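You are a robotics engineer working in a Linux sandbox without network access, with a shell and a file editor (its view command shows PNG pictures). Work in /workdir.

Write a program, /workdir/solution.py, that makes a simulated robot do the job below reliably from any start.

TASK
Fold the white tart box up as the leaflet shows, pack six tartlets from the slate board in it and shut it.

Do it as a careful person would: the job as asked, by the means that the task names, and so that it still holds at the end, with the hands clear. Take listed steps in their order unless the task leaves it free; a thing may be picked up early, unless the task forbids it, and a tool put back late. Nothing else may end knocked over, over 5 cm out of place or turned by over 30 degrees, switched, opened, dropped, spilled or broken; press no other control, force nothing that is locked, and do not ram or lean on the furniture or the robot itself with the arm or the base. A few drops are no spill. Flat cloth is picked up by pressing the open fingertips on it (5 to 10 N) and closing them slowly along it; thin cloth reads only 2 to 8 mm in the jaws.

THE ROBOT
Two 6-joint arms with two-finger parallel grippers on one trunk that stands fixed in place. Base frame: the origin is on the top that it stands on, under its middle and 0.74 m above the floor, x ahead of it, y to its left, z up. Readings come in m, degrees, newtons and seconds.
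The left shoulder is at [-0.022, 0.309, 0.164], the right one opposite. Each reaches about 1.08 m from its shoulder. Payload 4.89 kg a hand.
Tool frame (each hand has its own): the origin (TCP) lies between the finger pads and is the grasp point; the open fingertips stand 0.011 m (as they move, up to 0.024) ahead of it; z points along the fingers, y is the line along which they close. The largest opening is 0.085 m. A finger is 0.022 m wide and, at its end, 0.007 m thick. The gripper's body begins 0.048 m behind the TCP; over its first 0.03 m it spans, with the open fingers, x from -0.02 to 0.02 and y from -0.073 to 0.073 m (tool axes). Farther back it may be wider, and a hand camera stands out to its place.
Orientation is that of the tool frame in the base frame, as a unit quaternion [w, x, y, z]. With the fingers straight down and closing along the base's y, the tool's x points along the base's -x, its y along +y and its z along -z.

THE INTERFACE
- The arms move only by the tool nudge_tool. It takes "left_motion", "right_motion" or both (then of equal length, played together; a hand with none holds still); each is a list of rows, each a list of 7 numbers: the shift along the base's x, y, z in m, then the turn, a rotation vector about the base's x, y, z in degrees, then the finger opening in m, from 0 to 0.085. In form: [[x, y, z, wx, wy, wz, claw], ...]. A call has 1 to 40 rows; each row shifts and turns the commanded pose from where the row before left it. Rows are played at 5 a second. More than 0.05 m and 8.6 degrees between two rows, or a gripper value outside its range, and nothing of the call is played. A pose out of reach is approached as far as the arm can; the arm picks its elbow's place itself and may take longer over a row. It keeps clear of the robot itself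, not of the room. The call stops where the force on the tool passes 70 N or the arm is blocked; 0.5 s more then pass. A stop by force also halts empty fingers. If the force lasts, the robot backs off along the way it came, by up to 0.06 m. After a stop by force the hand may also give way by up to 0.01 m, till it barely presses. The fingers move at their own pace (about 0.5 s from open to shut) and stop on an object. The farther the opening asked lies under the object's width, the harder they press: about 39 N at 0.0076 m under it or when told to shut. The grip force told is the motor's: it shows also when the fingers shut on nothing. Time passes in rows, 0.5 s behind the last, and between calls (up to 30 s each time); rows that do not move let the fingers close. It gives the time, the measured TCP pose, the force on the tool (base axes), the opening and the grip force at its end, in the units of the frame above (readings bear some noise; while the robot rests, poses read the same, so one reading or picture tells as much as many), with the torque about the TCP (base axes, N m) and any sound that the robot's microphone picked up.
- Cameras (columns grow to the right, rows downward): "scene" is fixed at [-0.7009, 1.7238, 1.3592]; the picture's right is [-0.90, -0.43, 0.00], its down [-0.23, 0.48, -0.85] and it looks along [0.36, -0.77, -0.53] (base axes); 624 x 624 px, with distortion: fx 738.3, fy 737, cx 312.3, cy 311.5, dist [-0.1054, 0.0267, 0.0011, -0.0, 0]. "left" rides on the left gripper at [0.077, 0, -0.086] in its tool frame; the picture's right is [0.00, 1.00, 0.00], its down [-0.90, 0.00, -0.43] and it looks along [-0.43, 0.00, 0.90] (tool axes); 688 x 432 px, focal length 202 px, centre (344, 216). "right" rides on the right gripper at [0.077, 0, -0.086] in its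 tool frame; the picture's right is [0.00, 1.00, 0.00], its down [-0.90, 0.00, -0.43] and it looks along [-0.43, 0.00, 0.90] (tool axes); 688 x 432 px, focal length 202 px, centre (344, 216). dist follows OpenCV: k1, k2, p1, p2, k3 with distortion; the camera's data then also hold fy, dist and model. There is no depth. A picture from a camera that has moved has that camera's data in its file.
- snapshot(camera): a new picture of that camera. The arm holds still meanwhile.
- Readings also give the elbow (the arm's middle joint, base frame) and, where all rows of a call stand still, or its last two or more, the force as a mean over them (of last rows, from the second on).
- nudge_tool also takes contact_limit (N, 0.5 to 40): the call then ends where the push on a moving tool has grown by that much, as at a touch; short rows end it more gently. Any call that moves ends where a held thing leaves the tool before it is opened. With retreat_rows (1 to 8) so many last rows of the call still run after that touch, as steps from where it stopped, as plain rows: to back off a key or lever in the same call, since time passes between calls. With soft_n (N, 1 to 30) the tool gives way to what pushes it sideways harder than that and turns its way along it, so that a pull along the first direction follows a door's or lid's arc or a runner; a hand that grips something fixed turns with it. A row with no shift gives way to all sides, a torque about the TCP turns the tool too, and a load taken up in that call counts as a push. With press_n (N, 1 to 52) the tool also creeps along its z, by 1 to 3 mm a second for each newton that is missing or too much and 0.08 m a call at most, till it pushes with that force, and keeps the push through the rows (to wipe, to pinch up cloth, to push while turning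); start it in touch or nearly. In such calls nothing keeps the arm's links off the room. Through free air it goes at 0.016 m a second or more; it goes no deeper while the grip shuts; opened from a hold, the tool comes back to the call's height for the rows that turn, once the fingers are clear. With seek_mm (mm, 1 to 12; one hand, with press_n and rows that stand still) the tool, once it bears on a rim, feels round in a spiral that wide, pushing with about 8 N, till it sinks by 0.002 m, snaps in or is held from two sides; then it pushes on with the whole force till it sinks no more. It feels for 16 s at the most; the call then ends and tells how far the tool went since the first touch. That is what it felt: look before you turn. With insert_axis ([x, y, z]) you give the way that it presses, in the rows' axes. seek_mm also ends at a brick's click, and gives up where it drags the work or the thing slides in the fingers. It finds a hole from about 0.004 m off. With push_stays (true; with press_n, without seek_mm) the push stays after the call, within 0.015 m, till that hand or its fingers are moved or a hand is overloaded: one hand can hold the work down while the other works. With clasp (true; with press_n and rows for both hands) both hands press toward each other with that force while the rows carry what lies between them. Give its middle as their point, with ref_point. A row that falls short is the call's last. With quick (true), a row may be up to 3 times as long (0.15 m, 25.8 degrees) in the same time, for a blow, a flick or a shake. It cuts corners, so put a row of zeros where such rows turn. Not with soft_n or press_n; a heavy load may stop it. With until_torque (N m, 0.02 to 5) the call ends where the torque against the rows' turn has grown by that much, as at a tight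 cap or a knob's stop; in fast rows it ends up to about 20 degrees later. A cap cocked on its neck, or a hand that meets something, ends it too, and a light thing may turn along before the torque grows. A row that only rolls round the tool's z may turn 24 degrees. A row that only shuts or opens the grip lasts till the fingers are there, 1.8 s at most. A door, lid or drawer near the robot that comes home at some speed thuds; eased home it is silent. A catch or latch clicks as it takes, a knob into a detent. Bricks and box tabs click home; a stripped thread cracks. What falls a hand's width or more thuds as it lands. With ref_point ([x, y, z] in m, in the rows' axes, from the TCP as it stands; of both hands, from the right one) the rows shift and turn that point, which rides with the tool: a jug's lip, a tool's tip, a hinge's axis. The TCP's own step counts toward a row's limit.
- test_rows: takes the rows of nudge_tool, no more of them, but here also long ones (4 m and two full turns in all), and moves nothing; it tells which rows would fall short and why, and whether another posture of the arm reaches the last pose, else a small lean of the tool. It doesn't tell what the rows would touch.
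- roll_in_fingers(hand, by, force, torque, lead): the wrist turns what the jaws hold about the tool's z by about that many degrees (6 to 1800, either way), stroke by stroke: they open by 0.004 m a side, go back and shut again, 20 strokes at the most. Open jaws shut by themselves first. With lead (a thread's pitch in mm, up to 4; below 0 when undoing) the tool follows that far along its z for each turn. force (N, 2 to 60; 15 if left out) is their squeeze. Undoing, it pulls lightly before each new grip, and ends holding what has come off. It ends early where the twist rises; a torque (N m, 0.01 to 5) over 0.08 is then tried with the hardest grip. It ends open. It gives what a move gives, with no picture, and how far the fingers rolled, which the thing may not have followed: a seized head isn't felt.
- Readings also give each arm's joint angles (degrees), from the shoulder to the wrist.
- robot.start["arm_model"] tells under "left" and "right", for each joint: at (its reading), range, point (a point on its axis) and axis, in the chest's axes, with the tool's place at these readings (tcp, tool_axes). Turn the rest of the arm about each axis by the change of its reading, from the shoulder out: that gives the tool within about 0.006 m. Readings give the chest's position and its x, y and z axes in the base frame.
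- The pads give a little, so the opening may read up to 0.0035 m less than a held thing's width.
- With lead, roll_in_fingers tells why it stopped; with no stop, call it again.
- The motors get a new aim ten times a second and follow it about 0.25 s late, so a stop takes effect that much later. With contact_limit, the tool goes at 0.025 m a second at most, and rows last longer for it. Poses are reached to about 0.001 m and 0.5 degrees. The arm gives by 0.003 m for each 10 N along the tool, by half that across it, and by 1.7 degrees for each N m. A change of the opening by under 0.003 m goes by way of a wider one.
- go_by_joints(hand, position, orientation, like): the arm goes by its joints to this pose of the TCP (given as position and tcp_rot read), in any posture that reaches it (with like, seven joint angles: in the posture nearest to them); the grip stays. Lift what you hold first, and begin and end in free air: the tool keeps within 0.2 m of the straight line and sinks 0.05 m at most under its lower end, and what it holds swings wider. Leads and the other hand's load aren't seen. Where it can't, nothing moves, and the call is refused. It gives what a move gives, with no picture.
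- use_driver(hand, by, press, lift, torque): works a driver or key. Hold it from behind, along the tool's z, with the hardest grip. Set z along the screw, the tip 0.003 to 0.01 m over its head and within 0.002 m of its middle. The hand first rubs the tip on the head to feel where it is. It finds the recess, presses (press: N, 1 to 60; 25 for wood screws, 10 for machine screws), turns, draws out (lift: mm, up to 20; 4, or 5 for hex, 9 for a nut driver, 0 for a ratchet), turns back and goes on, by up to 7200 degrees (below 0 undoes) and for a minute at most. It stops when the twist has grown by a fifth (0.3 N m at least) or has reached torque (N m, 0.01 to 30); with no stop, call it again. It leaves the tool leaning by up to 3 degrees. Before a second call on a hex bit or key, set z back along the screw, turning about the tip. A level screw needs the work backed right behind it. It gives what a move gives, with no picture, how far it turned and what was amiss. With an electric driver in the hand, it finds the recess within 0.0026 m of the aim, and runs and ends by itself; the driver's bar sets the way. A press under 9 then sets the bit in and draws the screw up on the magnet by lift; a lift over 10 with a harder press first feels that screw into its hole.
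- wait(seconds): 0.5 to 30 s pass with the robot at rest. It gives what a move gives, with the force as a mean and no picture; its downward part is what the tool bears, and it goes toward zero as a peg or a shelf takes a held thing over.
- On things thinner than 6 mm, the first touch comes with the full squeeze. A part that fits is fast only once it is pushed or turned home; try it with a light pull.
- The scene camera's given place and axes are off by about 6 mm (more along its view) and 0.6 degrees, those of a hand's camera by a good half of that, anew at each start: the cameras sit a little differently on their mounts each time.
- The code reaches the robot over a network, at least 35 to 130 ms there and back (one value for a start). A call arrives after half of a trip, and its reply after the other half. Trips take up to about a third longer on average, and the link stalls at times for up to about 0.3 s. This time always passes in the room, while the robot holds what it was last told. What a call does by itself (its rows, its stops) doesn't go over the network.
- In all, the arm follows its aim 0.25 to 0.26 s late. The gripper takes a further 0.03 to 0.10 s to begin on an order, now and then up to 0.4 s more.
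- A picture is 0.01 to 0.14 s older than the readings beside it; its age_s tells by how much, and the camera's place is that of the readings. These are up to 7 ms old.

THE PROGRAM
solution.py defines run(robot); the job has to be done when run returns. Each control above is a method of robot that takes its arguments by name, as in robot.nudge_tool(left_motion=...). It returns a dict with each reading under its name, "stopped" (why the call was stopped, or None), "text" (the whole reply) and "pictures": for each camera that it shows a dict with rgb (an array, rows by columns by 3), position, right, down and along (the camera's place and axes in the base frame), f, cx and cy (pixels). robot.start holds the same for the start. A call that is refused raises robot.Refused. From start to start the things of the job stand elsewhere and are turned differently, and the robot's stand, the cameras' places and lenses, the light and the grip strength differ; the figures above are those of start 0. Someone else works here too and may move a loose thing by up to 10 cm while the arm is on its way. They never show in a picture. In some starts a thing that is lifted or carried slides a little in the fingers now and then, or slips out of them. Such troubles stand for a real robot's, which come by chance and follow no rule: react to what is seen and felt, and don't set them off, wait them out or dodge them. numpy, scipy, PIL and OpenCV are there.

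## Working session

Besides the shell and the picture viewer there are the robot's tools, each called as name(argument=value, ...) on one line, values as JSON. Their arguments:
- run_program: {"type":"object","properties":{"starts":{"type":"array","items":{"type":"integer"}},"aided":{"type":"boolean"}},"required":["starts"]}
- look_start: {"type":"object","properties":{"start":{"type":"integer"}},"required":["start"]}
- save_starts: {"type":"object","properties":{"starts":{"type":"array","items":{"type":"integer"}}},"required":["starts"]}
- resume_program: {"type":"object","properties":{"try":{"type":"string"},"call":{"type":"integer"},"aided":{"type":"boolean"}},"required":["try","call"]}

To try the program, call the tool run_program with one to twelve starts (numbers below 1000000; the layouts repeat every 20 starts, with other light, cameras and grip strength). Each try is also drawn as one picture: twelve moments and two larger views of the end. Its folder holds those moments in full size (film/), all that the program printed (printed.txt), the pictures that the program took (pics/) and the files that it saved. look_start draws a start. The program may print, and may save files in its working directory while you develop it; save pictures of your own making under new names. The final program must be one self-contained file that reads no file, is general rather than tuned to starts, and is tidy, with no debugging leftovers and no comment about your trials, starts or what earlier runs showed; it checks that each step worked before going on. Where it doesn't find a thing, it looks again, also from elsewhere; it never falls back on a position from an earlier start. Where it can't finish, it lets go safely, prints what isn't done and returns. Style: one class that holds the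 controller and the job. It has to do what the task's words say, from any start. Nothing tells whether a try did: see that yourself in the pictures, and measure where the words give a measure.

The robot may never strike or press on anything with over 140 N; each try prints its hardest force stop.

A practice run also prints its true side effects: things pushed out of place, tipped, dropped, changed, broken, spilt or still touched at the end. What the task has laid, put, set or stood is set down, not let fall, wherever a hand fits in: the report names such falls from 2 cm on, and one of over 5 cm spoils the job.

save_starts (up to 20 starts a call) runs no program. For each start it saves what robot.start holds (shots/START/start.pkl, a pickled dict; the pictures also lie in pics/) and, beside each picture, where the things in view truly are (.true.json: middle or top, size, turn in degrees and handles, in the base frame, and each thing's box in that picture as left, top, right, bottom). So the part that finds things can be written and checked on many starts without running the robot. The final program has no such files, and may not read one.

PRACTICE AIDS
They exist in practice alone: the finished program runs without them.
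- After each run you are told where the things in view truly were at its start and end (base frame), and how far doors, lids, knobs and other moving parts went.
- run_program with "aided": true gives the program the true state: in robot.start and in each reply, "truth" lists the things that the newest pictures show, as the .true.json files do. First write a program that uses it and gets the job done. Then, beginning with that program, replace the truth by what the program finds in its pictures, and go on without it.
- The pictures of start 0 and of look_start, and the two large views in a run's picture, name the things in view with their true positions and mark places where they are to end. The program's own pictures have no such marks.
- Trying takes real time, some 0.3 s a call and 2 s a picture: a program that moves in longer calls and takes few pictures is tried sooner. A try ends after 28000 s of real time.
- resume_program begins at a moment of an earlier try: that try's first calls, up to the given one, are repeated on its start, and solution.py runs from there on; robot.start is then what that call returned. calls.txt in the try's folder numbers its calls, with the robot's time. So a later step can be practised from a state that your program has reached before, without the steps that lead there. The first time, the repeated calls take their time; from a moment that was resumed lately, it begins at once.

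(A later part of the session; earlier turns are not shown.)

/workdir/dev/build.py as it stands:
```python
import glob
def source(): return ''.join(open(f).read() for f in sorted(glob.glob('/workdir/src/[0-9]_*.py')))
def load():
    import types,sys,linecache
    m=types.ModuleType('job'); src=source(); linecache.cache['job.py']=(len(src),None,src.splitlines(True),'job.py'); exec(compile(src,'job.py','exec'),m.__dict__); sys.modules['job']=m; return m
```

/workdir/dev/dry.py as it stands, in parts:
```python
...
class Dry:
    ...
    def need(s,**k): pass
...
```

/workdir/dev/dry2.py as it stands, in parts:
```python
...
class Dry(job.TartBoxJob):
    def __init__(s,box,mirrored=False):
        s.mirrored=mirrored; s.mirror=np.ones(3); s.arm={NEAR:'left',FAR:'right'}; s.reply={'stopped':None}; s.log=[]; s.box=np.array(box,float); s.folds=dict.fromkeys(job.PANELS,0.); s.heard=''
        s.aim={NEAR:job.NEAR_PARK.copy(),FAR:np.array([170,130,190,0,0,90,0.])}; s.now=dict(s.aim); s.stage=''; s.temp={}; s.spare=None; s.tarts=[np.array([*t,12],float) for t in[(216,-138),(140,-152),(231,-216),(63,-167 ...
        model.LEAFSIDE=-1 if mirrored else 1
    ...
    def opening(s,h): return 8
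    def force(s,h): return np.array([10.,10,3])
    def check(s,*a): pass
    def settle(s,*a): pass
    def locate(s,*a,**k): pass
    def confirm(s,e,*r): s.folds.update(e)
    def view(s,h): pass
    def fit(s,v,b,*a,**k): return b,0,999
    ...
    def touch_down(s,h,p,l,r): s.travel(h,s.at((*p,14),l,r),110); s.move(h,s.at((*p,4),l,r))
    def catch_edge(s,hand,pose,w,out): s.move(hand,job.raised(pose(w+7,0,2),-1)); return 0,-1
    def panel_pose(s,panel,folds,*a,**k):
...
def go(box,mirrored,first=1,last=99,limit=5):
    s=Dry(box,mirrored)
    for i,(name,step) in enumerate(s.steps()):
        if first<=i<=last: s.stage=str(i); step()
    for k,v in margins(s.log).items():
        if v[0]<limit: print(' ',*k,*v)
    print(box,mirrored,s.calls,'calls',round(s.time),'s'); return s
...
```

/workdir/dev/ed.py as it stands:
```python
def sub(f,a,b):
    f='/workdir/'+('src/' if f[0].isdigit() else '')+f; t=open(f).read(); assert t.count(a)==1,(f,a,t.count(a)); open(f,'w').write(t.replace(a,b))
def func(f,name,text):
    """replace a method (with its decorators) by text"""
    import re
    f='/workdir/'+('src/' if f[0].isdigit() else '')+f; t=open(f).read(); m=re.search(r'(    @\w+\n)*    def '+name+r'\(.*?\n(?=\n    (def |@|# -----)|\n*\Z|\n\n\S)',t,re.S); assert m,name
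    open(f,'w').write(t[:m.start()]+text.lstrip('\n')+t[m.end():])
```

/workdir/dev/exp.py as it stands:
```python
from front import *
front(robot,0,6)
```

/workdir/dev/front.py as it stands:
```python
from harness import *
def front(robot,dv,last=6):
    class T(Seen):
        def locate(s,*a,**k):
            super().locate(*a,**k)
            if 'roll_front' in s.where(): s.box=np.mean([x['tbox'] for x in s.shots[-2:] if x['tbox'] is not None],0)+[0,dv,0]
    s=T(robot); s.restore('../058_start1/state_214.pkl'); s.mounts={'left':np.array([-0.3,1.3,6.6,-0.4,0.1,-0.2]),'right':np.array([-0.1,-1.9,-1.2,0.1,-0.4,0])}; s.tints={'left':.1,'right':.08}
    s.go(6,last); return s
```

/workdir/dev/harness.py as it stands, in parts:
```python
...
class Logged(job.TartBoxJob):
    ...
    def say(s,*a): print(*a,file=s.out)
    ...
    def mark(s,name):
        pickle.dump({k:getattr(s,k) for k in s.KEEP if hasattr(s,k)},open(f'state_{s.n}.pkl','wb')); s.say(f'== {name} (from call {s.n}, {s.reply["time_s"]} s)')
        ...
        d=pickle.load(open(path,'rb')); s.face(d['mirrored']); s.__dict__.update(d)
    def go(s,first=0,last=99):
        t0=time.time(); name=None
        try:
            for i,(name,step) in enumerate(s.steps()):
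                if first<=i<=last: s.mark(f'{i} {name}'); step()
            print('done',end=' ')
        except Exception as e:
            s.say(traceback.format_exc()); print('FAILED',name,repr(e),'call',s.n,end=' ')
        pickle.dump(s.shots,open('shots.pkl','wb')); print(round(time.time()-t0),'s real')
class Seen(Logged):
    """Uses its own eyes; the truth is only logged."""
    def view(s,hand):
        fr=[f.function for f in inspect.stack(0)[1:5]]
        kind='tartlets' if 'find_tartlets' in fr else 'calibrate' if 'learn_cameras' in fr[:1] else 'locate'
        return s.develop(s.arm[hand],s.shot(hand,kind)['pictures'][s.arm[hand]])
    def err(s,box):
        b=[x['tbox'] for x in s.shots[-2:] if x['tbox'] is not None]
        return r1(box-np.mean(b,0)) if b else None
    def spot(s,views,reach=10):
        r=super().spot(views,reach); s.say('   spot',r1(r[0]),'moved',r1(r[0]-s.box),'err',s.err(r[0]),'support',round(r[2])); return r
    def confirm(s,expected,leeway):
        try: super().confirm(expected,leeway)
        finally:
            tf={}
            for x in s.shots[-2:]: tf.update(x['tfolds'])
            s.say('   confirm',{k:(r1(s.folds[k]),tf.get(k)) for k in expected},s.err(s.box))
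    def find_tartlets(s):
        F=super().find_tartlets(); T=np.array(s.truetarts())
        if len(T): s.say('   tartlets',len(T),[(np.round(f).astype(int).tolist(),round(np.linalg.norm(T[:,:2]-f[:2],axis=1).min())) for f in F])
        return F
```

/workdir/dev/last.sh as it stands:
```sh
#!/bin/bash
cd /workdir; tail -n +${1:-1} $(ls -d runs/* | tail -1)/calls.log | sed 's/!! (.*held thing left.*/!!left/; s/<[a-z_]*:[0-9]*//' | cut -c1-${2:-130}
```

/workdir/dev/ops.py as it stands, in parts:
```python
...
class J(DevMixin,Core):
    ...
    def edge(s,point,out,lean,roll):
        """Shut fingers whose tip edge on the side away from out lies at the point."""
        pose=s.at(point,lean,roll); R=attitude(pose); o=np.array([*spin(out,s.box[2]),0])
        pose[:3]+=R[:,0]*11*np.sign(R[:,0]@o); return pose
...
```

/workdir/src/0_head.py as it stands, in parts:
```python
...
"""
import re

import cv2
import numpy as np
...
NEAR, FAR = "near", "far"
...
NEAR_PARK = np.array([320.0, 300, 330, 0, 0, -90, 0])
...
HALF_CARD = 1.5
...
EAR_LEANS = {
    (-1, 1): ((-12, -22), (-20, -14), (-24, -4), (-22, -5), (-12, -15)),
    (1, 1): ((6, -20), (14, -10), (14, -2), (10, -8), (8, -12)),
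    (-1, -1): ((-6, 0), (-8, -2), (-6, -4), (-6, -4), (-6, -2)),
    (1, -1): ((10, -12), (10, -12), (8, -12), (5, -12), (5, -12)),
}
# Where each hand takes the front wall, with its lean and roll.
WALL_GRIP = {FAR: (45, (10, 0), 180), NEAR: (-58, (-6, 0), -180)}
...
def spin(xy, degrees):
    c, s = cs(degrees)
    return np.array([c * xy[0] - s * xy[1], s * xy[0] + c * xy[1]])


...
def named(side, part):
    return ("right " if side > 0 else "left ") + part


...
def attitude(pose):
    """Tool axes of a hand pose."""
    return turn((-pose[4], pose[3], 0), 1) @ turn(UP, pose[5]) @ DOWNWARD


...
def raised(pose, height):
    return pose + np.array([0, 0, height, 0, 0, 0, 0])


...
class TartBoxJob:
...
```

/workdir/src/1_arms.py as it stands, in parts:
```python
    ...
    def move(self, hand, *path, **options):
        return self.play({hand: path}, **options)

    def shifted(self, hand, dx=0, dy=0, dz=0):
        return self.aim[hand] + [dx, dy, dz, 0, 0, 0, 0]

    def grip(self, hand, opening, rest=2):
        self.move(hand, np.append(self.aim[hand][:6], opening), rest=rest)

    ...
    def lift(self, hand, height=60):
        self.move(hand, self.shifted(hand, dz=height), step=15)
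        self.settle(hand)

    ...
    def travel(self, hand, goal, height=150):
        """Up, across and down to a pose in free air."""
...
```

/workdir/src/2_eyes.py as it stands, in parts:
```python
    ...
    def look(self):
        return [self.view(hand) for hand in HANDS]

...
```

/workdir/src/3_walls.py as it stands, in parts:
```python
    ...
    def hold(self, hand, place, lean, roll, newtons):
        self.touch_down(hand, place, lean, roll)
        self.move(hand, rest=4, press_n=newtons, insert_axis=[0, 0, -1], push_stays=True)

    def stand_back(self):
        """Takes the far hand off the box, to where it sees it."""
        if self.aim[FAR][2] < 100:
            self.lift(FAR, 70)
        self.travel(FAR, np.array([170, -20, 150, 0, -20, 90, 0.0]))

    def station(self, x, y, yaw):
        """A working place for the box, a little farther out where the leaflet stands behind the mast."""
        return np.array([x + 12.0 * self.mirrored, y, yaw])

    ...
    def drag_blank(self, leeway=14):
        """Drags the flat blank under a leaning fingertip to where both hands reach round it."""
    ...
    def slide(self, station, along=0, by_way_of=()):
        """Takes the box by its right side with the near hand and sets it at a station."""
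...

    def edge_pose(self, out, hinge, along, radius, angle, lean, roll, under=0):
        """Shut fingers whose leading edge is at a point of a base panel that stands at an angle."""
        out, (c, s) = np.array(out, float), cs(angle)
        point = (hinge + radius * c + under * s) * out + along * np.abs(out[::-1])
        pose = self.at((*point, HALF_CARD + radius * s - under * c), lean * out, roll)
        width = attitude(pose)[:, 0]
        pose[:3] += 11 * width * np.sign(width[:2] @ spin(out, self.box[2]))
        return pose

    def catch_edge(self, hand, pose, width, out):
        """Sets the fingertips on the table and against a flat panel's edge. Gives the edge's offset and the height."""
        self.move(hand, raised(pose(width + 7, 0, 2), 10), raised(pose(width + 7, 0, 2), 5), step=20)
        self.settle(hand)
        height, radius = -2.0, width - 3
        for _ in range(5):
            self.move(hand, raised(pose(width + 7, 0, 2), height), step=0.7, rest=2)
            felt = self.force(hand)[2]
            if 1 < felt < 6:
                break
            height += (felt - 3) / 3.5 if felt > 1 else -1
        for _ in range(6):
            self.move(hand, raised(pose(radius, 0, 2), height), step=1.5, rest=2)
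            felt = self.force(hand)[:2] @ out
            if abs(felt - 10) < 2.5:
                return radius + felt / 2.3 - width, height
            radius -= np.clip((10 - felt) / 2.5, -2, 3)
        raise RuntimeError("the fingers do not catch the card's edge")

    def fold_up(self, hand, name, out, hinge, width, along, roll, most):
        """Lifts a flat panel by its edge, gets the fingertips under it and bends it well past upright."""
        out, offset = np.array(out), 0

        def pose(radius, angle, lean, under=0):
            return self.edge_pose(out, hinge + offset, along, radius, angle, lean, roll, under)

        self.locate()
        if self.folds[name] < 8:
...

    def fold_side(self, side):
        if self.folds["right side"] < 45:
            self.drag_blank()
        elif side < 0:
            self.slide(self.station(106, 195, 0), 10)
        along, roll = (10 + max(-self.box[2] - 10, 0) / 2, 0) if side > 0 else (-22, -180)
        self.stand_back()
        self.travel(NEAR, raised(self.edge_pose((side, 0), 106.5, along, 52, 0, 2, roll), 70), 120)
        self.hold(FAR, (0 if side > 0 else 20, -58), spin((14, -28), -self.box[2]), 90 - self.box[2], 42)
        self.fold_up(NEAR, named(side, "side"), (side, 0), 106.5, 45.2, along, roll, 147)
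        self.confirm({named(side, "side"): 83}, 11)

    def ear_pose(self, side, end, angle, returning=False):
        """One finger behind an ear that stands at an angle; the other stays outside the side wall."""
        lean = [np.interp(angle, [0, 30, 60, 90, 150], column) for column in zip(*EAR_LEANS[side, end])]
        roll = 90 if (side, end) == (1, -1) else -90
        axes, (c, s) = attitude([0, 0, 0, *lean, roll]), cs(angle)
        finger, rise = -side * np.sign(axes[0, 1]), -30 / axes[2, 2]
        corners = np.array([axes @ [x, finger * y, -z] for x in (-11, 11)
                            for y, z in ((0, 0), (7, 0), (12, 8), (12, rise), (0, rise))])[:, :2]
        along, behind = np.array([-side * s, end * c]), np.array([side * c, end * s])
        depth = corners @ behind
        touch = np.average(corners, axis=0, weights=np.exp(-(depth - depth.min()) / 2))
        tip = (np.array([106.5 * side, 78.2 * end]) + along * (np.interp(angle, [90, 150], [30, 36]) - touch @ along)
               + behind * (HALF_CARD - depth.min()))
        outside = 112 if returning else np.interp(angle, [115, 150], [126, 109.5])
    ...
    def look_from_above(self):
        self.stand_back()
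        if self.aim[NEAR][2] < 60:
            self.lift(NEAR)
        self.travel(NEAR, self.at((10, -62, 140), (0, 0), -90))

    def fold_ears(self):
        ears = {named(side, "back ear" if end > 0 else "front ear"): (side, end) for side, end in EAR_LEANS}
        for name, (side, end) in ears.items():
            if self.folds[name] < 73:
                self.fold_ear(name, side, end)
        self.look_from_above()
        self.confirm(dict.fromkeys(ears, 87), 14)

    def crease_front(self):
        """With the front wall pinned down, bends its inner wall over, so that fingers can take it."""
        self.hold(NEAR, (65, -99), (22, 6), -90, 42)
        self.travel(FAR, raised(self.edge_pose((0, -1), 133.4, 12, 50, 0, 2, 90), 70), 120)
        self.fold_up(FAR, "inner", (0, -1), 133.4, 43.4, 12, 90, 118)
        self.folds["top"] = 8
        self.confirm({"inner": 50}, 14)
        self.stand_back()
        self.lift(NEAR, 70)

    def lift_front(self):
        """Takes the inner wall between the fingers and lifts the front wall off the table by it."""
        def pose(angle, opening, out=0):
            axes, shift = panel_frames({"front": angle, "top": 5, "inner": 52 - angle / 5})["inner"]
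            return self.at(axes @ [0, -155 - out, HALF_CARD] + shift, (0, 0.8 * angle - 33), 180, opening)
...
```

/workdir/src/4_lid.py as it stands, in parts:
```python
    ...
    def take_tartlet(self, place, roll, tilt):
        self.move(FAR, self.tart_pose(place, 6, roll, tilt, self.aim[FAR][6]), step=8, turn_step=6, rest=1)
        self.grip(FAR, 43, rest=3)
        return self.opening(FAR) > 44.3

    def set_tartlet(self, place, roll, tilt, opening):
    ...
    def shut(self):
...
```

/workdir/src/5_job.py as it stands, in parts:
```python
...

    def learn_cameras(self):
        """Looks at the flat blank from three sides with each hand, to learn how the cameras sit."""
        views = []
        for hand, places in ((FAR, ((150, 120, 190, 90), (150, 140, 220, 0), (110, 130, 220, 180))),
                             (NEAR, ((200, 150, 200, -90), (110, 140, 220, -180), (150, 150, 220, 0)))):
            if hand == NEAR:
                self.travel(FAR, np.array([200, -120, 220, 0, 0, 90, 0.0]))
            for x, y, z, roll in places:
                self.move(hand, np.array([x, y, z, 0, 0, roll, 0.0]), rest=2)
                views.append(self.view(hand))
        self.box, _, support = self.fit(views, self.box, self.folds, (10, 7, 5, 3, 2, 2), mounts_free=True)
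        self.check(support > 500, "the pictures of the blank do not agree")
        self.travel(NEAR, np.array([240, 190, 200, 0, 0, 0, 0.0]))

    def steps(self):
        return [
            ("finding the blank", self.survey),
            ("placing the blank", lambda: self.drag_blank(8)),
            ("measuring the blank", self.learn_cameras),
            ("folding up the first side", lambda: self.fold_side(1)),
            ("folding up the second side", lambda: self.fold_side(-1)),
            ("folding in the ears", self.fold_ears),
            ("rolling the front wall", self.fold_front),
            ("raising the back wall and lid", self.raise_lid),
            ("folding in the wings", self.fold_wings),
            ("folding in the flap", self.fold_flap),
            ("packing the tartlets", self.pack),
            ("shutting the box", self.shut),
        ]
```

resume_program(try="058_start1", call=214, aided=true)

```text
start 1: the program ran to its end; ended at 400 s after 37 calls; force stops 0; side effects: tart box front is still touched; tart box right front ear is still touched; picture: runs/075_start1/film.png
truly, at the start (base frame, m): white tart box middle [0.157, 0.199, 0.002], turned -21.0 degrees; tartlet middle [0.057, -0.235, 0.021], turned -104.0 degrees; white tart box inside top [0.157, 0.201, 0.003], turned -21.0 degrees; tartlet middle [0.129, -0.264, 0.021], turned 162.0 degrees; tartlet middle [0.087, -0.16, 0.021], turned -57.0 degrees; tartlet middle [0.159, -0.19, 0.021], turned -151.0 degrees; tart box leaflet middle [0.468, 0.132, 0.133], turned -105.0 degrees; white tart box right front ear middle [0.238, 0.053, 0.002], turned to -0.0 degrees (shut 90.0, open 0.0); white tart box right side middle [0.277, 0.153, 0.002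], turned to 0.0 degrees (shut 90.0, open 0.0); white tart box right back ear middle [0.314, 0.25, 0.002], turned to 0.0 degrees (shut 90.0, open 0.0)
truly, at the end (base frame, m): white tart box middle [0.134, 0.211, 0.002], turned -2.0 degrees; white tart box inside top [0.134, 0.212, 0.004], turned -2.0 degrees; tartlet middle [0.087, -0.16, 0.021], turned -57.0 degrees; tartlet middle [0.231, -0.219, 0.021], turned 115.0 degrees; white tart box right front ear middle [0.212, 0.128, 0.028], turned to 87.7 degrees (shut 90.0, open 0.0); white tart box inner wall middle [0.127, 0.055, 0.002], turned to 1.2 degrees (shut 90.0, open 0.0); white tart box wall top middle [0.128, 0.081, 0.002], turned to 0.6 degrees (shut 90.0, open 0.0); white tart box front wall middle [0.129, 0.106, 0.001], turned to 0.6 degrees (shut 90.0, open 0.0); white tart box right side middle [0.243, 0.206, 0.025], turned to 81.5 degrees (shut 90.0, open 0.0); white tart box left front ear middle [0.049, 0.133, 0.028], turned to 84.3 degrees (shut 90.0, open 0.0); white tart box right back ear middle [0.222, 0.287, 0.029], turned to 85.0 degrees (shut 90.0, open 0.0); white tart box left side middle [0.024, 0.215, 0.025], turned to 82.1 degrees (shut 90.0, open 0.0); white tart box back wall middle [0.138, 0.315, 0.003], turned to -0.9 degrees (shut 90.0, open 0.0); slate board middle [0.144, -0.227, 0.006], turned 68.0 degrees; white tart box left back ear middle [0.053, 0.294, 0.029], turned to 84.9 degrees (shut 90.0, open 0.0); tart box leaflet middle [0.468, 0.132, 0.133], turned -105.0 degrees
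truly, parts that move: white tart box right front ear turns from 90 (shut) to 0 (open) degrees: -0 at the start, -0 to 88.5 on the way, 87.7 at the end; white tart box right side turns from 90 (shut) to 0 (open) degrees: 0 at the start, 0 to 82 on the way, 81.5 at the end; white tart box right back ear turns from 90 (shut) to 0 (open) degrees: 0 at the start, 0 to 85.1 on the way, 85 at the end; white tart box left side turns from 90 (shut) to 0 (open) degrees: 82.1 at the start, 82.1 to 82.1 on the way, 82.1 at the end; white tart box left back ear turns from 90 (shut) to 0 (open) degrees: 84.9 at the start, 84.9 to 84.9 on the way, 84.9 at the end; white tart box left front ear turns from 90 (shut) to 0 (open) degrees: 84.4 at the start, 84.3 to 84.4 on the way, 84.3 at the end; white tart box back wall turns from 90 (shut) to 0 (open) degrees: 0.1 at the start, -0.9 to 0.2 on the way, -0.9 at the end; white tart box front wall turns from 90 (shut) to 0 (open) degrees: 0 at the start, 0 to 0.6 on the way, 0.6 at the end
FAILED rolling the front wall RuntimeError('the inner stands at 0 degrees') call 251 130 s real
```

```bash
cd /workdir; dev/last.sh 14 150 | head -24; ls runs/075_start1/pics | tail -4
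```

```text
234 travel  n[64,-96,14] F[0,0,-1] w0.0 RF=88 
236 touch_down  n[66,-99,5] F[1,-1,1] w0.0 miss8  !! (left hand): the force on the tool changed by as much as was asked; the c
237 hold  n[65,-99,3] F[-4,4,31] w0.0  
238 travel  f[13,-195,97] F[0,0,0] w0.0  
239 travel  f[13,-195,71] F[0,1,0] w0.0  
   spot [129.8, 206.1, -0.2] moved [-0.5, 0.2, -0.1] err [0.2, -0.5, 0.1] support 98
243 catch_edge  f[12,-195,6] F[0,0,0] w0.0  
245 catch_edge  f[12,-194,0] F[0,-1,3] w0.0  
246 catch_edge  f[11,-187,0] F[-3,-6,4] w0.0  
247 catch_edge  f[11,-187,0] F[-4,-12,6] w0.0  
248 fold_up  f[9,-176,22] F[-7,-19,6] w0.0 miss6 IW=16 WT=15 box[133.6, 210.6, -2.4]t1 
249 fold_up  f[12,-195,4] F[0,-1,-1] w0.0 IW=1 WT=1 
   spot [133.5, 211.5, -1.9] moved [3.7, 5.4, -1.7] err [-0.1, 0.9, 0.5] support 50
   confirm {'inner': (0.0, 1.2)} [0.0, 0.8, 0.1]
Traceback (most recent call last):
  File "/workdir/dev/harness.py", line 66, in go
    if first<=i<=last: s.mark(f'{i} {name}'); step()
                                              ~~~~^^
  File "job.py", line 818, in fold_front
    self.crease_front()
    ~~~~~~~~~~~~~~~~~^^
  File "job.py", line 750, in crease_front
    self.fold_up(FAR, "inner", (0, -1), 133.4, 43.4, 12, 90, 118)
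    ~~~~~~~~~~~~^^^^^^^^^^^^^^^^^^^^^^^^^^^^^^^^^^^^^^^^^^^^^^^^^
290_left.json
290_left.png
291_right.json
291_right.png
```

```bash
cd /workdir; python - <<'E'
import sys; sys.path.insert(0,'dev')
from ed import *
func('3_walls.py','catch_edge','''
    def catch_edge(self, hand, pose, width, out):
        """Sets the fingertips on the table and against a flat panel's edge. Gives the height that they need."""
        self.move(hand, raised(pose(width + 7, 0, 2), 10), raised(pose(width + 7, 0, 2), 5), step=20)
        self.settle(hand)
        height, radius = -2.0, width - 3
        for _ in range(5):
            self.move(hand, raised(pose(width + 7, 0, 2), height), step=0.7, rest=2)
            felt = self.force(hand)[2]
            if 1 < felt < 6:
                break
            height += (felt - 3) / 3.5 if felt > 1 else -1
        for _ in range(6):
            self.move(hand, raised(pose(radius, 0, 2), height), step=1.5, rest=2)
            felt = self.force(hand)[:2] @ out
            if abs(felt - 10) < 2.5:
                self.box[:2] += spin(out, self.box[2]) * (radius + felt / 2.3 - width)
                return height
            radius -= np.clip((10 - felt) / 2.5, -2, 3)
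        raise RuntimeError("the fingers do not catch the card's edge")

    def lift_edge(self, hand, pose, width, out):
        """Lifts a flat panel by the friction of the fingers on its edge."""
        height = self.catch_edge(hand, pose, width, out)
        self.move(hand, *[raised(pose(width - 7.4, angle, min(15, 2 + 0.6 * angle)), height)
                          for angle in (0, 8, 14, 20, 26, 32, 38, 44)], step=2, rest=2)
''')
func('3_walls.py','fold_up','''
    def bend_over(self, hand, pose, most, dwell):
        """Pushes a lifted panel well past upright, so that its crease keeps about half of the bend."""
        self.move(hand, *[pose(*point) for point in ((36, 50, 12), (35, 60, 10), (34, 70, 10), (33, 85, 10))],
                  *[pose(32, angle, 8, HALF_CARD) for angle in np.linspace(105, most, 4)], step=3)
        self.move(hand, rest=dwell)
        self.move(hand, *[pose(35, angle, 8, HALF_CARD) for angle in np.linspace(most - 17, most / 2, 4)],
                  *[raised(pose(45, most / 2 - 4, 8), height) for height in (30, 70)], step=8, rest=1)
''')
func('3_walls.py','fold_side','''
    def fold_side(self, side):
        name, width = named(side, "side"), 45.2
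        if self.folds["right side"] < 45:
            self.drag_blank()
        elif side < 0:
            self.slide(self.station(106, 195, 0), 10)
        along, roll = (10 + max(-self.box[2] - 10, 0) / 2, 0) if side > 0 else (-22, -180)
        pose = partial(self.edge_pose, (side, 0), 106.5, along, roll)
        self.stand_back()
        self.travel(NEAR, raised(pose(width + 7, 0, 2), 70), 120)
        self.hold(FAR, (0 if side > 0 else 20, -58), spin((14, -28), -self.box[2]), 90 - self.box[2], 42)
        self.locate()
        if self.folds[name] < 8:
            self.lift_edge(NEAR, pose, width, (side, 0))
            self.move(NEAR, raised(pose(width + 1, 20, 10), -2), raised(pose(width + 7, 0, 8), 3), step=4)
            self.confirm({name: 15}, 7)
        else:
            self.move(NEAR, raised(pose(width + 9, 0, 8), 3), step=10, rest=1)
        self.move(NEAR, raised(pose(width - 7, 0, 10), 3), step=3, rest=2)
        pose = partial(self.edge_pose, (side, 0), 105.5, along, roll)
        self.move(NEAR, *[pose(width - 5 - angle / 10, angle, 12) for angle in (10, 20, 30, 40)], step=2.5, rest=2)
        self.bend_over(NEAR, pose, 147, 35)
        self.confirm({name: 83}, 11)
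''')
sub('3_walls.py','def edge_pose(self, out, hinge, along, radius, angle, lean, roll, under=0)','def edge_pose(self, out, hinge, along, roll, radius, angle, lean, under=0)')
func('3_walls.py','crease_front','''
    def crease_front(self):
        """With the front wall pinned down, bends its inner wall over, so that fingers can take it."""
        pose = partial(self.edge_pose, (0, -1), 133.4, 12, 90)
        self.hold(NEAR, (65, -99), (22, 6), -90, 42)
        self.travel(FAR, raised(pose(50, 0, 2), 70), 120)
        self.locate()
        self.lift_edge(FAR, pose, 43.4, (0, -1))
        self.bend_over(FAR, pose, 118, 5)
        self.folds["top"] = 7
        self.confirm({"inner": 52}, 14)
        self.stand_back()
        self.lift(NEAR, 70)
''')
sub('0_head.py','import re\n','import re\nfrom functools import partial\n')
sub('dev/dry2.py','-1)); return 0,-1','-1)); return -1')
E
```

```text
(no output)
```

resume_program(try="058_start1", call=214, aided=true)

```text
start 1: the program ran to its end; ended at 488 s after 86 calls; force stops 0; side effects: none; picture: runs/076_start1/film.png
truly, at the start (base frame, m): white tart box middle [0.157, 0.199, 0.002], turned -21.0 degrees; tartlet middle [0.057, -0.235, 0.021], turned -104.0 degrees; white tart box inside top [0.157, 0.201, 0.003], turned -21.0 degrees; tartlet middle [0.129, -0.264, 0.021], turned 162.0 degrees; tartlet middle [0.087, -0.16, 0.021], turned -57.0 degrees; tartlet middle [0.159, -0.19, 0.021], turned -151.0 degrees; tart box leaflet middle [0.468, 0.132, 0.133], turned -105.0 degrees; white tart box right front ear middle [0.238, 0.053, 0.002], turned to -0.0 degrees (shut 90.0, open 0.0); white tart box right side middle [0.277, 0.153, 0.002], turned to 0.0 degrees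 (shut 90.0, open 0.0); white tart box right back ear middle [0.314, 0.25, 0.002], turned to 0.0 degrees (shut 90.0, open 0.0)
truly, at the end (base frame, m): white tart box middle [0.137, 0.212, 0.002], turned -4.0 degrees; white tart box inside top [0.137, 0.214, 0.003], turned -4.0 degrees; tartlet middle [0.129, -0.264, 0.021], turned 162.0 degrees; tartlet middle [0.087, -0.16, 0.021], turned -57.0 degrees; tartlet middle [0.231, -0.219, 0.021], turned 115.0 degrees; white tart box wall top middle [0.132, 0.134, 0.047], turned to 88.8 degrees (shut 90.0, open 0.0); white tart box inner wall middle [0.132, 0.137, 0.025], turned to 90.3 degrees (shut 90.0, open 0.0); white tart box front wall middle [0.132, 0.13, 0.024], turned to 89.3 degrees (shut 90.0, open 0.0); white tart box right back ear middle [0.224, 0.287, 0.024], turned to 85.0 degrees (shut 90.0, open 0.0); white tart box right side middle [0.244, 0.205, 0.024], turned to 89.2 degrees (shut 90.0, open 0.0); white tart box left side middle [0.03, 0.219, 0.024], turned to 89.2 degrees (shut 90.0, open 0.0); white tart box back wall middle [0.144, 0.316, 0.002], turned to -0.1 degrees (shut 90.0, open 0.0); white tart box left back ear middle [0.061, 0.298, 0.024], turned to 84.8 degrees (shut 90.0, open 0.0); white tart box right lid wing middle [0.27, 0.41, 0.002], turned to 0.0 degrees (shut 90.0, open 0.0); white tart box lid middle [0.15, 0.415, 0.002], turned to 0.1 degrees (shut 90.0, open 0.0); tart box leaflet middle [0.468, 0.132, 0.133], turned -105.0 degrees
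truly, parts that move: white tart box right front ear turns from 90 (shut) to 0 (open) degrees: -0 at the start, -0 to 91.2 on the way, 89.6 at the end; white tart box right side turns from 90 (shut) to 0 (open) degrees: 0 at the start, 0 to 89.2 on the way, 89.2 at the end; white tart box right back ear turns from 90 (shut) to 0 (open) degrees: 0 at the start, 0 to 85.1 on the way, 85 at the end; white tart box left side turns from 90 (shut) to 0 (open) degrees: 82.1 at the start, 81.5 to 89.2 on the way, 89.2 at the end; white tart box left back ear turns from 90 (shut) to 0 (open) degrees: 84.9 at the start, 84.8 to 84.9 on the way, 84.8 at the end; white tart box left front ear turns from 90 (shut) to 0 (open) degrees: 84.4 at the start, 84.3 to 91.1 on the way, 89.6 at the end; white tart box back wall turns from 90 (shut) to 0 (open) degrees: 0.1 at the start, -1.1 to 0.3 on the way, -0.1 at the end; white tart box front wall turns from 90 (shut) to 0 (open) degrees: 0 at the start, 0 to 90.7 on the way, 89.3 at the end
done 275 s real
```

```bash
cd /workdir; dev/last.sh 18 150 | head -70
```

```text
239 travel  f[13,-194,71] F[0,0,1] w0.0  
   spot [129.9, 206.4, -0.1] moved [-0.2, 0.5, 0.0] err [0.1, -0.2, 0.0] support 98
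243 catch_edge  f[12,-195,5] F[0,0,0] w0.0  
245 catch_edge  f[12,-194,0] F[0,-1,2] w0.0  
246 catch_edge  f[11,-187,0] F[-3,-8,5] w0.0  
247 lift_edge  f[9,-175,22] F[-8,-18,6] w0.0 miss5 IW=16 WT=16 box[135.0, 211.6, -2.6]t1 
248 bend_over  f[12,-127,41] F[-6,4,28] w0.0 miss12 IW=105 WT=2 
249 bend_over  f[12,-127,41] F[-6,4,28] w0.0 miss12  
250 bend_over  f[13,-171,106] F[0,0,0] w0.0 IW=53 
   spot [134.7, 212.4, -2.3] moved [4.8, 6.4, -2.2] err [-1.1, 0.6, 0.5] support 106
   confirm {'inner': (47.2, 53.4)} [-0.9, 0.7, 0.4]
253 travel  f[46,-223,126] F[0,0,0] w0.0  
255 lift  n[65,-103,62] F[0,-1,0] w0.0 miss11  
257 travel  n[64,42,89] F[1,0,0] w0.0  
258 travel  n[64,39,13] F[0,0,0] w0.0  
260 touch_down  n[65,40,8] F[0,0,1] w0.0 miss11  !! (left hand): the force on the tool changed by as much as was asked; the c
261 hold  n[66,40,7] F[-7,1,33] w0.0  
262 travel  f[-1,-180,111] F[0,0,0] w26.3  
263 travel  f[1,-180,75] F[0,0,0] w26.3  
265 lift_front  f[0,-170,57] F[0,0,0] w26.3 box[136.0, 211.6, -2.9] 
   spot [136.3, 212.8, -2.4] moved [1.4, 0.3, -0.1] err [0.3, 1.2, 0.5] support 116
268 lift_front  f[2,-145,21] F[0,0,1] w26.3  
269 grip  f[2,-146,20] F[0,-2,0] w3.1  
270 lift_front  f[1,-91,70] F[2,-2,-2] w3.1 IW=40 WT=3 FW=70 box[135.6, 212.6, -3.3] 
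271 lift_front  f[0,-123,56] F[0,-2,0] w3.1 IW=46 FW=38 
272 grip  f[0,-123,56] F[0,-1,0] w26.2 FW=34 
273 lift_front  f[0,-124,96] F[0,0,-1] w26.2  
274 roll_front  f[0,-160,21] F[0,0,0] w0.1  
   spot [136.2, 213.9, -3.1] moved [-0.1, 1.1, -0.6] err [0.2, 1.3, 0.4] support 123
277 sweep  f[-25,-92,45] F[2,-2,3] w0.1 IW=51 FW=88 LF=89 RF=89 LS=82 
278 sweep  f[-38,-66,55] F[-1,0,4] w0.1 IW=79 WT=8 LF=91 FW=90 RF=91 
279 sweep  f[-39,-72,43] F[1,-1,4] w28.7 WT=11 IW=98 FW=88 LF=89 RF=89 
280 sweep  f[-37,-69,38] F[0,0,8] w28.7 miss4 WT=12 IW=106 FW=91 LF=91 RF=91 
281 sweep  f[-37,-67,35] F[0,0,16] w31.0 miss8 WT=16 IW=109 
282 sweep  f[-37,-68,29] F[0,-3,20] w30.3 miss8 WT=24 IW=114 RS=84 LS=84 box[136.6, 212.6, -3.7] 
283 sweep  f[-37,-71,21] F[0,1,14] w24.9 miss6 WT=32 IW=116 
284 sweep  f[-37,-73,15] F[1,1,9] w19.4 miss5 IW=121 WT=40 RS=87 LS=87 RF=90 
285 sweep  f[-38,-77,12] F[2,2,7] w12.5 IW=123 WT=51 
286 lift  n[63,41,66] F[0,-1,0] w0.0 miss12 IW=121 WT=55 
288 lock_front  n[89,-80,66] F[0,1,0] w0.0  
290 lock_front  n[89,-80,51] F[-1,2,21] w0.0 miss7 IW=105 LF=90 WT=74 RS=88 LS=88 !!  (right hand): the held thing left the tool; the commanded pose i
291 lock_front  n[89,-80,49] F[-2,1,21] w0.0 miss5 IW=99 WT=81  heard: click, click
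292 lock_front  n[89,-80,49] F[-1,3,30] w0.0 miss8  
293 lock_front  n[89,-80,48] F[-4,1,39] w0.0 miss10 IW=92 WT=89 
294 lock_front  n[90,-81,48] F[-6,3,46] w0.0 miss12 IW=90 WT=90 
295 lock_front  n[65,41,119] F[0,0,0] w0.0  
296 grip  f[-38,-78,8] F[0,0,0] w25.9 WT=89 
297 lift  f[-38,-79,79] F[0,0,0] w25.9  
   spot [137.3, 212.8, -3.5] moved [1.3, 0.2, -0.0] err [0.3, 0.8, 0.2] support 254
   confirm {'front': (87.8, 89.3)} [0.3, 1.0, 0.2]
```

```bash
cd /workdir; python - <<'E'
import sys; sys.path.insert(0,'dev')
from ed import *
func('3_walls.py','lift_edge','''
    def lift_edge(self, hand, pose, width, out, most):
        """Lifts a flat panel by the friction of the fingers on its edge, so far that it no longer lies down."""
        height = self.catch_edge(hand, pose, width, out)
        self.move(hand, *[raised(pose(width - np.interp(angle, [44, 70], [7.4, 5]), angle, min(15, 2 + 0.6 * angle)), height)
                          for angle in (0, *range(8, most + 1, 6))], step=2, rest=2)
        self.move(hand, *[raised(pose(width + 1, angle, 10), -2) for angle in range(most - 24, 10, -24)],
                  raised(pose(width + 7, 0, 8), 3), step=4)
''')
func('3_walls.py','bend_over','''
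    def fold_up(self, hand, name, out, hinge, width, along, roll, first, most):
        """Gets the fingertips under a panel and bends it well past upright; its crease keeps about half of that."""
        self.locate()
        pose = partial(self.edge_pose, out, hinge, along, roll)
        if self.folds[name] < 8:
            self.lift_edge(hand, pose, width, out, first)
            self.confirm({name: 19}, 10)
        pose = partial(self.edge_pose, out, hinge - 1, along, roll)
        self.move(hand, raised(pose(width + 9, 0, 8), 3), step=10)
        self.move(hand, raised(pose(width - 6, 0, 10), 3), step=3, rest=2)
        self.move(hand, *[pose(width - 5 - angle / 10, angle, 12) for angle in (10, 20, 30, 40)], step=2.5, rest=2)
        self.move(hand, *[pose(radius, angle, 10) for radius, angle in ((36, 50), (35, 60), (34, 70), (33, 85))],
                  *[pose(32, angle, 8, HALF_CARD) for angle in np.linspace(105, most, 4)], step=3)
        self.move(hand, rest=35 if most > 130 else 5)
        self.move(hand, *[pose(35, angle, 8, HALF_CARD) for angle in np.linspace(most - 17, most / 2, 4)],
                  *[raised(pose(45, most / 2 - 4, 8), height) for height in (30, 70)], step=8, rest=1)
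''')
func('3_walls.py','fold_side','''
    def fold_side(self, side):
        if self.folds["right side"] < 45:
            self.drag_blank()
        elif side < 0:
            self.slide(self.station(106, 195, 0), 10)
        along, roll = (10 + max(-self.box[2] - 10, 0) / 2, 0) if side > 0 else (-22, -180)
        self.stand_back()
        self.travel(NEAR, raised(self.edge_pose((side, 0), 106.5, along, roll, 52, 0, 2), 70), 120)
        self.hold(FAR, (0 if side > 0 else 20, -58), spin((14, -28), -self.box[2]), 90 - self.box[2], 42)
        self.fold_up(NEAR, named(side, "side"), (side, 0), 106.5, 45.2, along, roll, 44, 147)
        self.confirm({named(side, "side"): 83}, 11)
''')
func('3_walls.py','crease_front','''
    def crease_front(self):
        """With the front wall pinned down, bends its inner wall over, so that fingers can take it."""
        self.hold(NEAR, (65, -99), (22, 6), -90, 42)
        self.travel(FAR, raised(self.edge_pose((0, -1), 133.4, 12, 90, 50, 0, 2), 70), 120)
        self.fold_up(FAR, "inner", (0, -1), 133.4, 43.4, 12, 90, 68, 118)
        self.folds["top"] = 6
        self.confirm({"inner": 52}, 14)
        self.stand_back()
        self.lift(NEAR, 70)
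''')
E
sed -i 's/front(robot,0,6)/front(robot,-2,6)/' dev/exp.py
```

```text
(no output)
```

resume_program(try="058_start1", call=214, aided=true)

```text
start 1: the program ran to its end; ended at 504 s after 95 calls; force stops 0; side effects: none; picture: runs/077_start1/film.png
truly, at the start (base frame, m): white tart box middle [0.157, 0.199, 0.002], turned -21.0 degrees; tartlet middle [0.057, -0.235, 0.021], turned -104.0 degrees; white tart box inside top [0.157, 0.201, 0.003], turned -21.0 degrees; tartlet middle [0.129, -0.264, 0.021], turned 162.0 degrees; tartlet middle [0.087, -0.16, 0.021], turned -57.0 degrees; tartlet middle [0.159, -0.19, 0.021], turned -151.0 degrees; tart box leaflet middle [0.468, 0.132, 0.133], turned -105.0 degrees; white tart box right front ear middle [0.238, 0.053, 0.002], turned to -0.0 degrees (shut 90.0, open 0.0); white tart box right side middle [0.277, 0.153, 0.002], turned to 0.0 degrees (shut 90.0, open 0.0); white tart box right back ear middle [0.314, 0.25, 0.002], turned to 0.0 degrees (shut 90.0, open 0.0)
truly, at the end (base frame, m): white tart box middle [0.138, 0.207, 0.002], turned -3.0 degrees; white tart box inside top [0.138, 0.209, 0.003], turned -3.0 degrees; tartlet middle [0.129, -0.264, 0.021], turned 162.0 degrees; tartlet middle [0.087, -0.16, 0.021], turned -57.0 degrees; tartlet middle [0.231, -0.219, 0.021], turned 115.0 degrees; white tart box wall top middle [0.134, 0.128, 0.047], turned to 89.5 degrees (shut 90.0, open 0.0); white tart box inner wall middle [0.134, 0.132, 0.025], turned to 89.6 degrees (shut 90.0, open 0.0); white tart box front wall middle [0.134, 0.125, 0.024], turned to 89.3 degrees (shut 90.0, open 0.0); white tart box right back ear middle [0.223, 0.283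, 0.024], turned to 84.9 degrees (shut 90.0, open 0.0); white tart box right side middle [0.245, 0.202, 0.024], turned to 89.3 degrees (shut 90.0, open 0.0); white tart box left side middle [0.031, 0.212, 0.024], turned to 89.3 degrees (shut 90.0, open 0.0); white tart box back wall middle [0.143, 0.311, 0.002], turned to -0.0 degrees (shut 90.0, open 0.0); white tart box left back ear middle [0.06, 0.291, 0.024], turned to 84.8 degrees (shut 90.0, open 0.0); white tart box right lid wing middle [0.267, 0.407, 0.002], turned to 0.0 degrees (shut 90.0, open 0.0); white tart box lid middle [0.148, 0.41, 0.002], turned to 0.0 degrees (shut 90.0, open 0.0); tart box leaflet middle [0.468, 0.132, 0.133], turned -105.0 degrees
truly, parts that move: white tart box right front ear turns from 90 (shut) to 0 (open) degrees: -0 at the start, -0 to 90.9 on the way, 89.6 at the end; white tart box right side turns from 90 (shut) to 0 (open) degrees: 0 at the start, 0 to 89.3 on the way, 89.3 at the end; white tart box right back ear turns from 90 (shut) to 0 (open) degrees: 0 at the start, 0 to 85.1 on the way, 84.9 at the end; white tart box left side turns from 90 (shut) to 0 (open) degrees: 82.1 at the start, 81.4 to 89.3 on the way, 89.3 at the end; white tart box left back ear turns from 90 (shut) to 0 (open) degrees: 84.9 at the start, 84.8 to 84.9 on the way, 84.8 at the end; white tart box left front ear turns from 90 (shut) to 0 (open) degrees: 84.4 at the start, 84.3 to 90.9 on the way, 89.6 at the end; white tart box back wall turns from 90 (shut) to 0 (open) degrees: 0.1 at the start, -1 to 0.4 on the way, -0 at the end; white tart box front wall turns from 90 (shut) to 0 (open) degrees: 0 at the start, 0 to 90.6 on the way, 89.3 at the end
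done 292 s real
```

```bash
cd /workdir; dev/last.sh 20 150 | head -70
```

```text
243 catch_edge  f[12,-194,6] F[0,0,0] w0.0  
245 catch_edge  f[13,-194,0] F[0,0,3] w0.0  
246 catch_edge  f[11,-187,0] F[-3,-8,4] w0.0  
247 lift_edge  f[10,-161,36] F[-9,-13,14] w0.0 miss5 IW=49 WT=9 box[135.0, 210.4, -2.3]t1 
248 lift_edge  f[11,-196,3] F[0,0,0] w0.0 IW=22 WT=1 
   spot [135.2, 211.4, -2.1] moved [5.0, 6.2, -2.2] err [0.0, 1.0, 0.2] support 69
   confirm {'inner': (21.3, 22.0)} [0.0, 0.9, 0.2]
251 fold_up  f[12,-196,4] F[0,-1,0] w0.0  
252 fold_up  f[13,-183,3] F[-1,-4,1] w0.0  
253 fold_up  f[12,-172,21] F[1,-4,0] w0.0 IW=40 WT=9 
254 fold_up  f[12,-132,29] F[1,-4,1] w0.0 IW=107 WT=12 
255 fold_up  f[12,-132,29] F[1,-4,1] w0.0  
256 fold_up  f[12,-169,106] F[0,1,0] w0.0 WT=2 IW=57 
   spot [135.2, 211.0, -2.2] moved [-0.0, -0.2, -0.1] err [-0.2, 0.6, 0.2] support 103
   confirm {'inner': (64.2, 56.7)} [0.4, 2.2, 0.0]
259 travel  f[46,-223,127] F[0,1,0] w0.0  
261 lift  n[65,-103,59] F[0,1,0] w0.1 miss14  
263 travel  n[64,41,90] F[0,0,1] w0.1  
264 travel  n[65,42,15] F[0,0,0] w0.1  
266 touch_down  n[65,41,8] F[0,0,1] w0.1 miss11  !! (left hand): the force on the tool changed by as much as was asked; the c
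267 hold  n[65,40,7] F[-5,-2,33] w0.1  
268 travel  f[0,-182,111] F[0,0,1] w26.3  
269 travel  f[0,-183,75] F[0,0,0] w26.3  
271 lift_front  f[-1,-170,57] F[0,0,0] w26.3  
   spot [136.2, 213.0, -2.2] moved [0.5, 0.4, 0.1] err [0.8, 2.6, 0.2] support 114
274 lift_front  f[-1,-145,19] F[0,-1,1] w26.3  
275 grip  f[0,-146,18] F[0,-3,0] w2.7  
276 lift_front  f[1,-91,69] F[-3,-2,-3] w2.9 IW=38 FW=74 box[136.0, 210.6, -2.6] 
277 lift_front  f[0,-123,55] F[1,-3,1] w2.4 IW=46 WT=0 FW=42 
278 grip  f[0,-122,56] F[0,-1,0] w25.9 FW=36 
279 lift_front  f[1,-125,96] F[0,0,1] w25.9  
280 roll_front  f[1,-160,19] F[-1,0,0] w0.0  
   spot [136.5, 212.0, -2.3] moved [0.3, -1.0, -0.0] err [0.1, 1.4, 0.2] support 116
283 sweep  f[-24,-91,44] F[0,-3,3] w0.0 IW=51 FW=87 LF=89 RF=89 LS=81 
284 sweep  f[-38,-64,55] F[0,-3,5] w0.0 IW=82 WT=6 FW=91 LF=91 RF=91 
285 sweep  f[-38,-71,43] F[1,0,3] w29.4 WT=8 IW=100 FW=88 LF=89 RF=89 
286 sweep  f[-39,-68,39] F[1,-1,6] w29.4 miss5 IW=108 FW=91 LF=91 RF=91 
287 sweep  f[-38,-66,35] F[-2,4,12] w30.8 miss8 WT=15 IW=113 LS=83 
288 sweep  f[-38,-67,30] F[-1,2,22] w31.4 miss10 WT=21 IW=116 RS=84 
289 sweep  f[-37,-69,22] F[-1,1,13] w24.1 miss8 WT=32 IW=117 LS=86 
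290 sweep  f[-38,-71,13] F[0,2,0] w19.5 miss4 IW=122 WT=39 RS=87 !!left
291 sweep  f[-38,-71,13] F[1,4,0] w19.0  !!left
292 sweep  f[-38,-73,12] F[3,8,2] w19.0 IW=124 WT=41 LS=87 
293 sweep  f[-37,-76,10] F[3,10,0] w11.1 IW=123 WT=53 box[137.2, 209.8, -2.1] 
294 lift  n[65,46,65] F[0,0,0] w0.1 miss12 IW=121 WT=55 box[136.4, 206.4, -2.4] 
296 lock_front  n[89,-81,66] F[1,0,0] w0.1  
298 lock_front  n[89,-80,51] F[-6,1,24] w0.1 miss7 IW=111 WT=67 !!  (right hand): the held thing left the tool; the commanded pose is now th
299 lock_front  n[89,-80,50] F[-1,2,20] w0.1 miss6 IW=105 WT=74 RS=88 
300 lock_front  n[89,-80,49] F[-4,4,28] w0.1 miss8 IW=98 WT=82 LS=89 box[137.4, 207.2, -2.6]  heard: click, click
301 lock_front  n[89,-80,49] F[-5,3,36] w0.1 miss10 IW=95 WT=86 
302 lock_front  n[89,-80,48] F[-7,2,43] w0.1 miss12 IW=91 WT=90 
303 lock_front  n[89,-80,48] F[-9,3,50] w0.1 miss14  
304 lock_front  n[65,40,116] F[0,0,0] w0.1 miss4  
305 grip  f[-38,-79,8] F[0,0,0] w25.8  
306 lift  f[-38,-78,79] F[1,0,0] w25.8  
   spot [138.3, 206.6, -2.4] moved [1.9, -2.0, 0.0] err [0.3, -0.2, 0.3] support 237
   confirm {'front': (89.2, 89.3)} [0.2, -0.2, 0.3]
```

```bash
cd /workdir; python - <<'E'
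import sys; sys.path.insert(0,'dev')
from ed import *
func('5_job.py','learn_cameras','''
    def learn_cameras(self):
        """Looks at the flat blank from three sides with each hand, to learn how the cameras sit."""
        self.drag_blank(8)
        views = []
        for hand, places in ((FAR, ((150, 120, 190, 90), (150, 140, 220, 0), (110, 130, 220, 180))),
                             (NEAR, ((200, 150, 200, -90), (110, 140, 220, -180), (150, 150, 220, 0)))):
            if hand == NEAR:
                self.travel(FAR, np.array([200, -120, 220, 0, 0, 90, 0.0]))
            for x, y, z, roll in places:
                self.move(hand, np.array([x, y, z, 0, 0, roll, 0.0]), rest=2)
                views.append(self.view(hand))
        self.travel(NEAR, np.array([240, 190, 200, 0, 0, 0, 0.0]))
        mounts = self.mounts
        box, _, support = self.fit(views, self.box, self.folds, (10, 7, 5, 3, 2, 2), mounts_free=True)
        self.box, self.mounts = (box, self.mounts) if support > 500 else (self.box, mounts)
        self.check(support > 500, "the pictures of the blank do not agree")

    def let_go(self, *hands):
        """Sets down a tartlet that is held, opens the fingers and draws the hands back and up."""
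        for hand in hands:
            if self.holds_tartlet(hand):
                self.move(hand, self.shifted(hand, dz=20 - self.aim[hand][2]), step=5, contact_limit=4)
            if self.opening(hand) > 1.5:
                self.grip(hand, min(self.opening(hand) + 32, 85))
            back = self.shifted(hand, *(-70 * attitude(self.aim[hand])[:, 2] * (self.aim[hand][2] < 250)))
            self.move(hand, back, raised(back, max(150 - back[2], 0)), step=15)

    def start_over(self, *folds):
        """Lets go, finds the box again, if need be from more than one place, and measures the named folds."""
        self.let_go(FAR, NEAR)
        for x, y, z, roll in ((170, 130, 250, 90), (190, 60, 220, 0), (150, 110, 200, 180)):
            self.travel(NEAR, NEAR_PARK, 260)
            self.travel(FAR, np.array([x, y, z, 0, 0, roll, 0.0]))
            box, _, support = self.spot(self.look(), 25)
            if support > 60:
                break
        else:
            raise RuntimeError("the box is not to be seen")
        self.box = box
        if folds:
            self.look_from_above()
            self.confirm({name: self.folds[name] for name in folds}, 180)
''')
func('5_job.py','steps','''
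    def steps(self):
        """Each step of the job, with what makes ready for another go at it."""
        return [
            ("finding the blank", self.survey, None),
            ("placing the blank", self.learn_cameras, self.start_over),
            ("folding up the first side", partial(self.fold_side, 1), partial(self.start_over, "right side")),
            ("folding up the second side", partial(self.fold_side, -1), partial(self.start_over, "left side")),
            ("folding in the ears", self.fold_ears, partial(self.start_over, *EARS)),
            ("rolling the front wall", self.fold_front, partial(self.start_over, "front", "inner")),
            ("raising the back wall and lid", self.raise_lid, self.start_over),
            ("folding in the wings", self.fold_wings, None),
            ("folding in the flap", self.fold_flap, None),
            ("packing the tartlets", self.pack, partial(self.let_go, FAR)),
            ("shutting the box", self.shut, None),
        ]

    def attempt(self, name, step, make_ready):
        """Has up to three goes at a step. Tells whether one of them worked."""
        for go in range(3 if make_ready else 1):
            try:
                if go:
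                    make_ready()
                step()
                return True
            except (RuntimeError, self.robot.Refused) as trouble:
                print(f"Trouble in {name}: {trouble}.")
        return False

    def work(self):
        steps = self.steps()
        while steps and self.attempt(*steps[0]):
            del steps[0]
        if steps:
            for hand in (FAR, NEAR):
                self.attempt("letting go", partial(self.let_go, hand), None)
            print("Not done: " + ", ".join(name for name, *_ in steps) + ".")
        else:
            print("The box is folded, packed with six tartlets and shut.")


def run(robot):
    TartBoxJob(robot).work()
''')
sub('0_head.py','''# Where each hand takes the front wall''','''EARS = {("right " if side > 0 else "left ") + ("back ear" if end > 0 else "front ear"): (side, end) for side, end in EAR_LEANS}
# Where each hand takes the front wall''')
sub('3_walls.py','''        ears = {named(side, "back ear" if end > 0 else "front ear"): (side, end) for side, end in EAR_LEANS}
        for name, (side, end) in ears.items():''','''        for name, (side, end) in EARS.items():''')
sub('3_walls.py','dict.fromkeys(ears, 87)','dict.fromkeys(EARS, 87)')
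sub('4_lid.py','''        return self.opening(FAR) > 44.3
''','''        return self.holds_tartlet(FAR)

    def holds_tartlet(self, hand):
        return self.aim[hand][6] == 43 and self.opening(hand) > 44.3
''')
t=open('dev/harness.py').read()
a=t.index('    def go(s,first'); b=t.index('class Seen')
t=t[:a]+'''    def steps(s):
        def wrap(i,name,f):
            def g():
                s.mark(f'{i} {name}')
                try: f()
                except Exception: s.say('TROUBLE',''.join(traceback.format_exc().splitlines(True)[-9:])); print('call',s.n,end=' '); raise
            return g
        return [(n,wrap(i,n,f),r and wrap(i,'again',r)) for i,(n,f,r) in enumerate(super().steps()) if s.span[0]<=i<=s.span[1]]
    def go(s,first=0,last=99):
        t0=time.time(); s.span=first,last
        try: s.work()
        except Exception as e: s.say(traceback.format_exc()); print('CRASH',repr(e))
        pickle.dump(s.shots,open('shots.pkl','wb')); print(round(time.time()-t0),'s real')
'''+t[b:]
open('dev/harness.py','w').write(t)
sub('dev/dry2.py','for i,(name,step) in enumerate','for i,(name,step,_) in enumerate')
sub('dev/dry2.py',"s.heard=''","s.heard=''; s.mounts={}")
sub('dev/front.py','last=6','last=5'); sub('dev/front.py','s.go(6,last)','s.go(5,last)')
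E
tail -5 src/5_job.py; cd dev; time python dry2.py; cat > /workdir/dev/exp.py <<'E'
Seen(robot).go()
E
```

```text
def run(robot):
    TartBoxJob(robot).work()

  2:fold_up/lift_edge near leaf -3 [275, 172, 27, 8, -2, -11, 0]
  2:fold_up near leaf -4 [276, 172, 27, 8, -2, -11, 0]
  5:lift_front far mast -1 [130, 47, 40, 0, -33, 180, 26]
  5:lift_front/grip far mast -1 [130, 47, 40, 0, -33, 180, 0]
  6: far leaf -6 [206, -68, 35, 10, -28, 182, 0]
  6:leave_wall/grip far leaf -1 [209, -32, 38, 10, 0, 180, 28]
  8: far leaf -2 [211, 162, 189, -15, -84, 171, 0]
  9:pack_one/pack_one far mast -7 [103, 74, 31, 7, -4, 150, 56]
  9:grip far mast -7 [103, 74, 31, 7, -4, 150, 56]
(66, 167, -11) False 347 calls 795 s
  5:lift_front far mast -1 [130, 47, 40, 0, -33, 180, 26]
  5:lift_front/grip far mast -1 [130, 47, 40, 0, -33, 180, 0]
  6:take_wall near mast -1 [122, -5, 37, -6, 0, -178, 30]
  6:take_wall/grip near mast -1 [122, -5, 37, -6, 0, -178, 0]
  6:carry near mast -1 [126, -2, 38, -6, 0, -185, 0]
  6: near mast -13 [130, -7, 36, -16, -24, -202, 0]
  6:leave_wall/grip near mast -8 [104, -34, 38, -6, 0, -182, 28]
  9:pack_one/pack_one far mast -7 [103, 74, 31, 7, -4, 150, 56]
  9:grip far mast -7 [103, 74, 31, 7, -4, 150, 56]
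(33, 199, 12) True 354 calls 813 s
real	0m7.268s
user	0m7.255s
sys	0m0.048s
```

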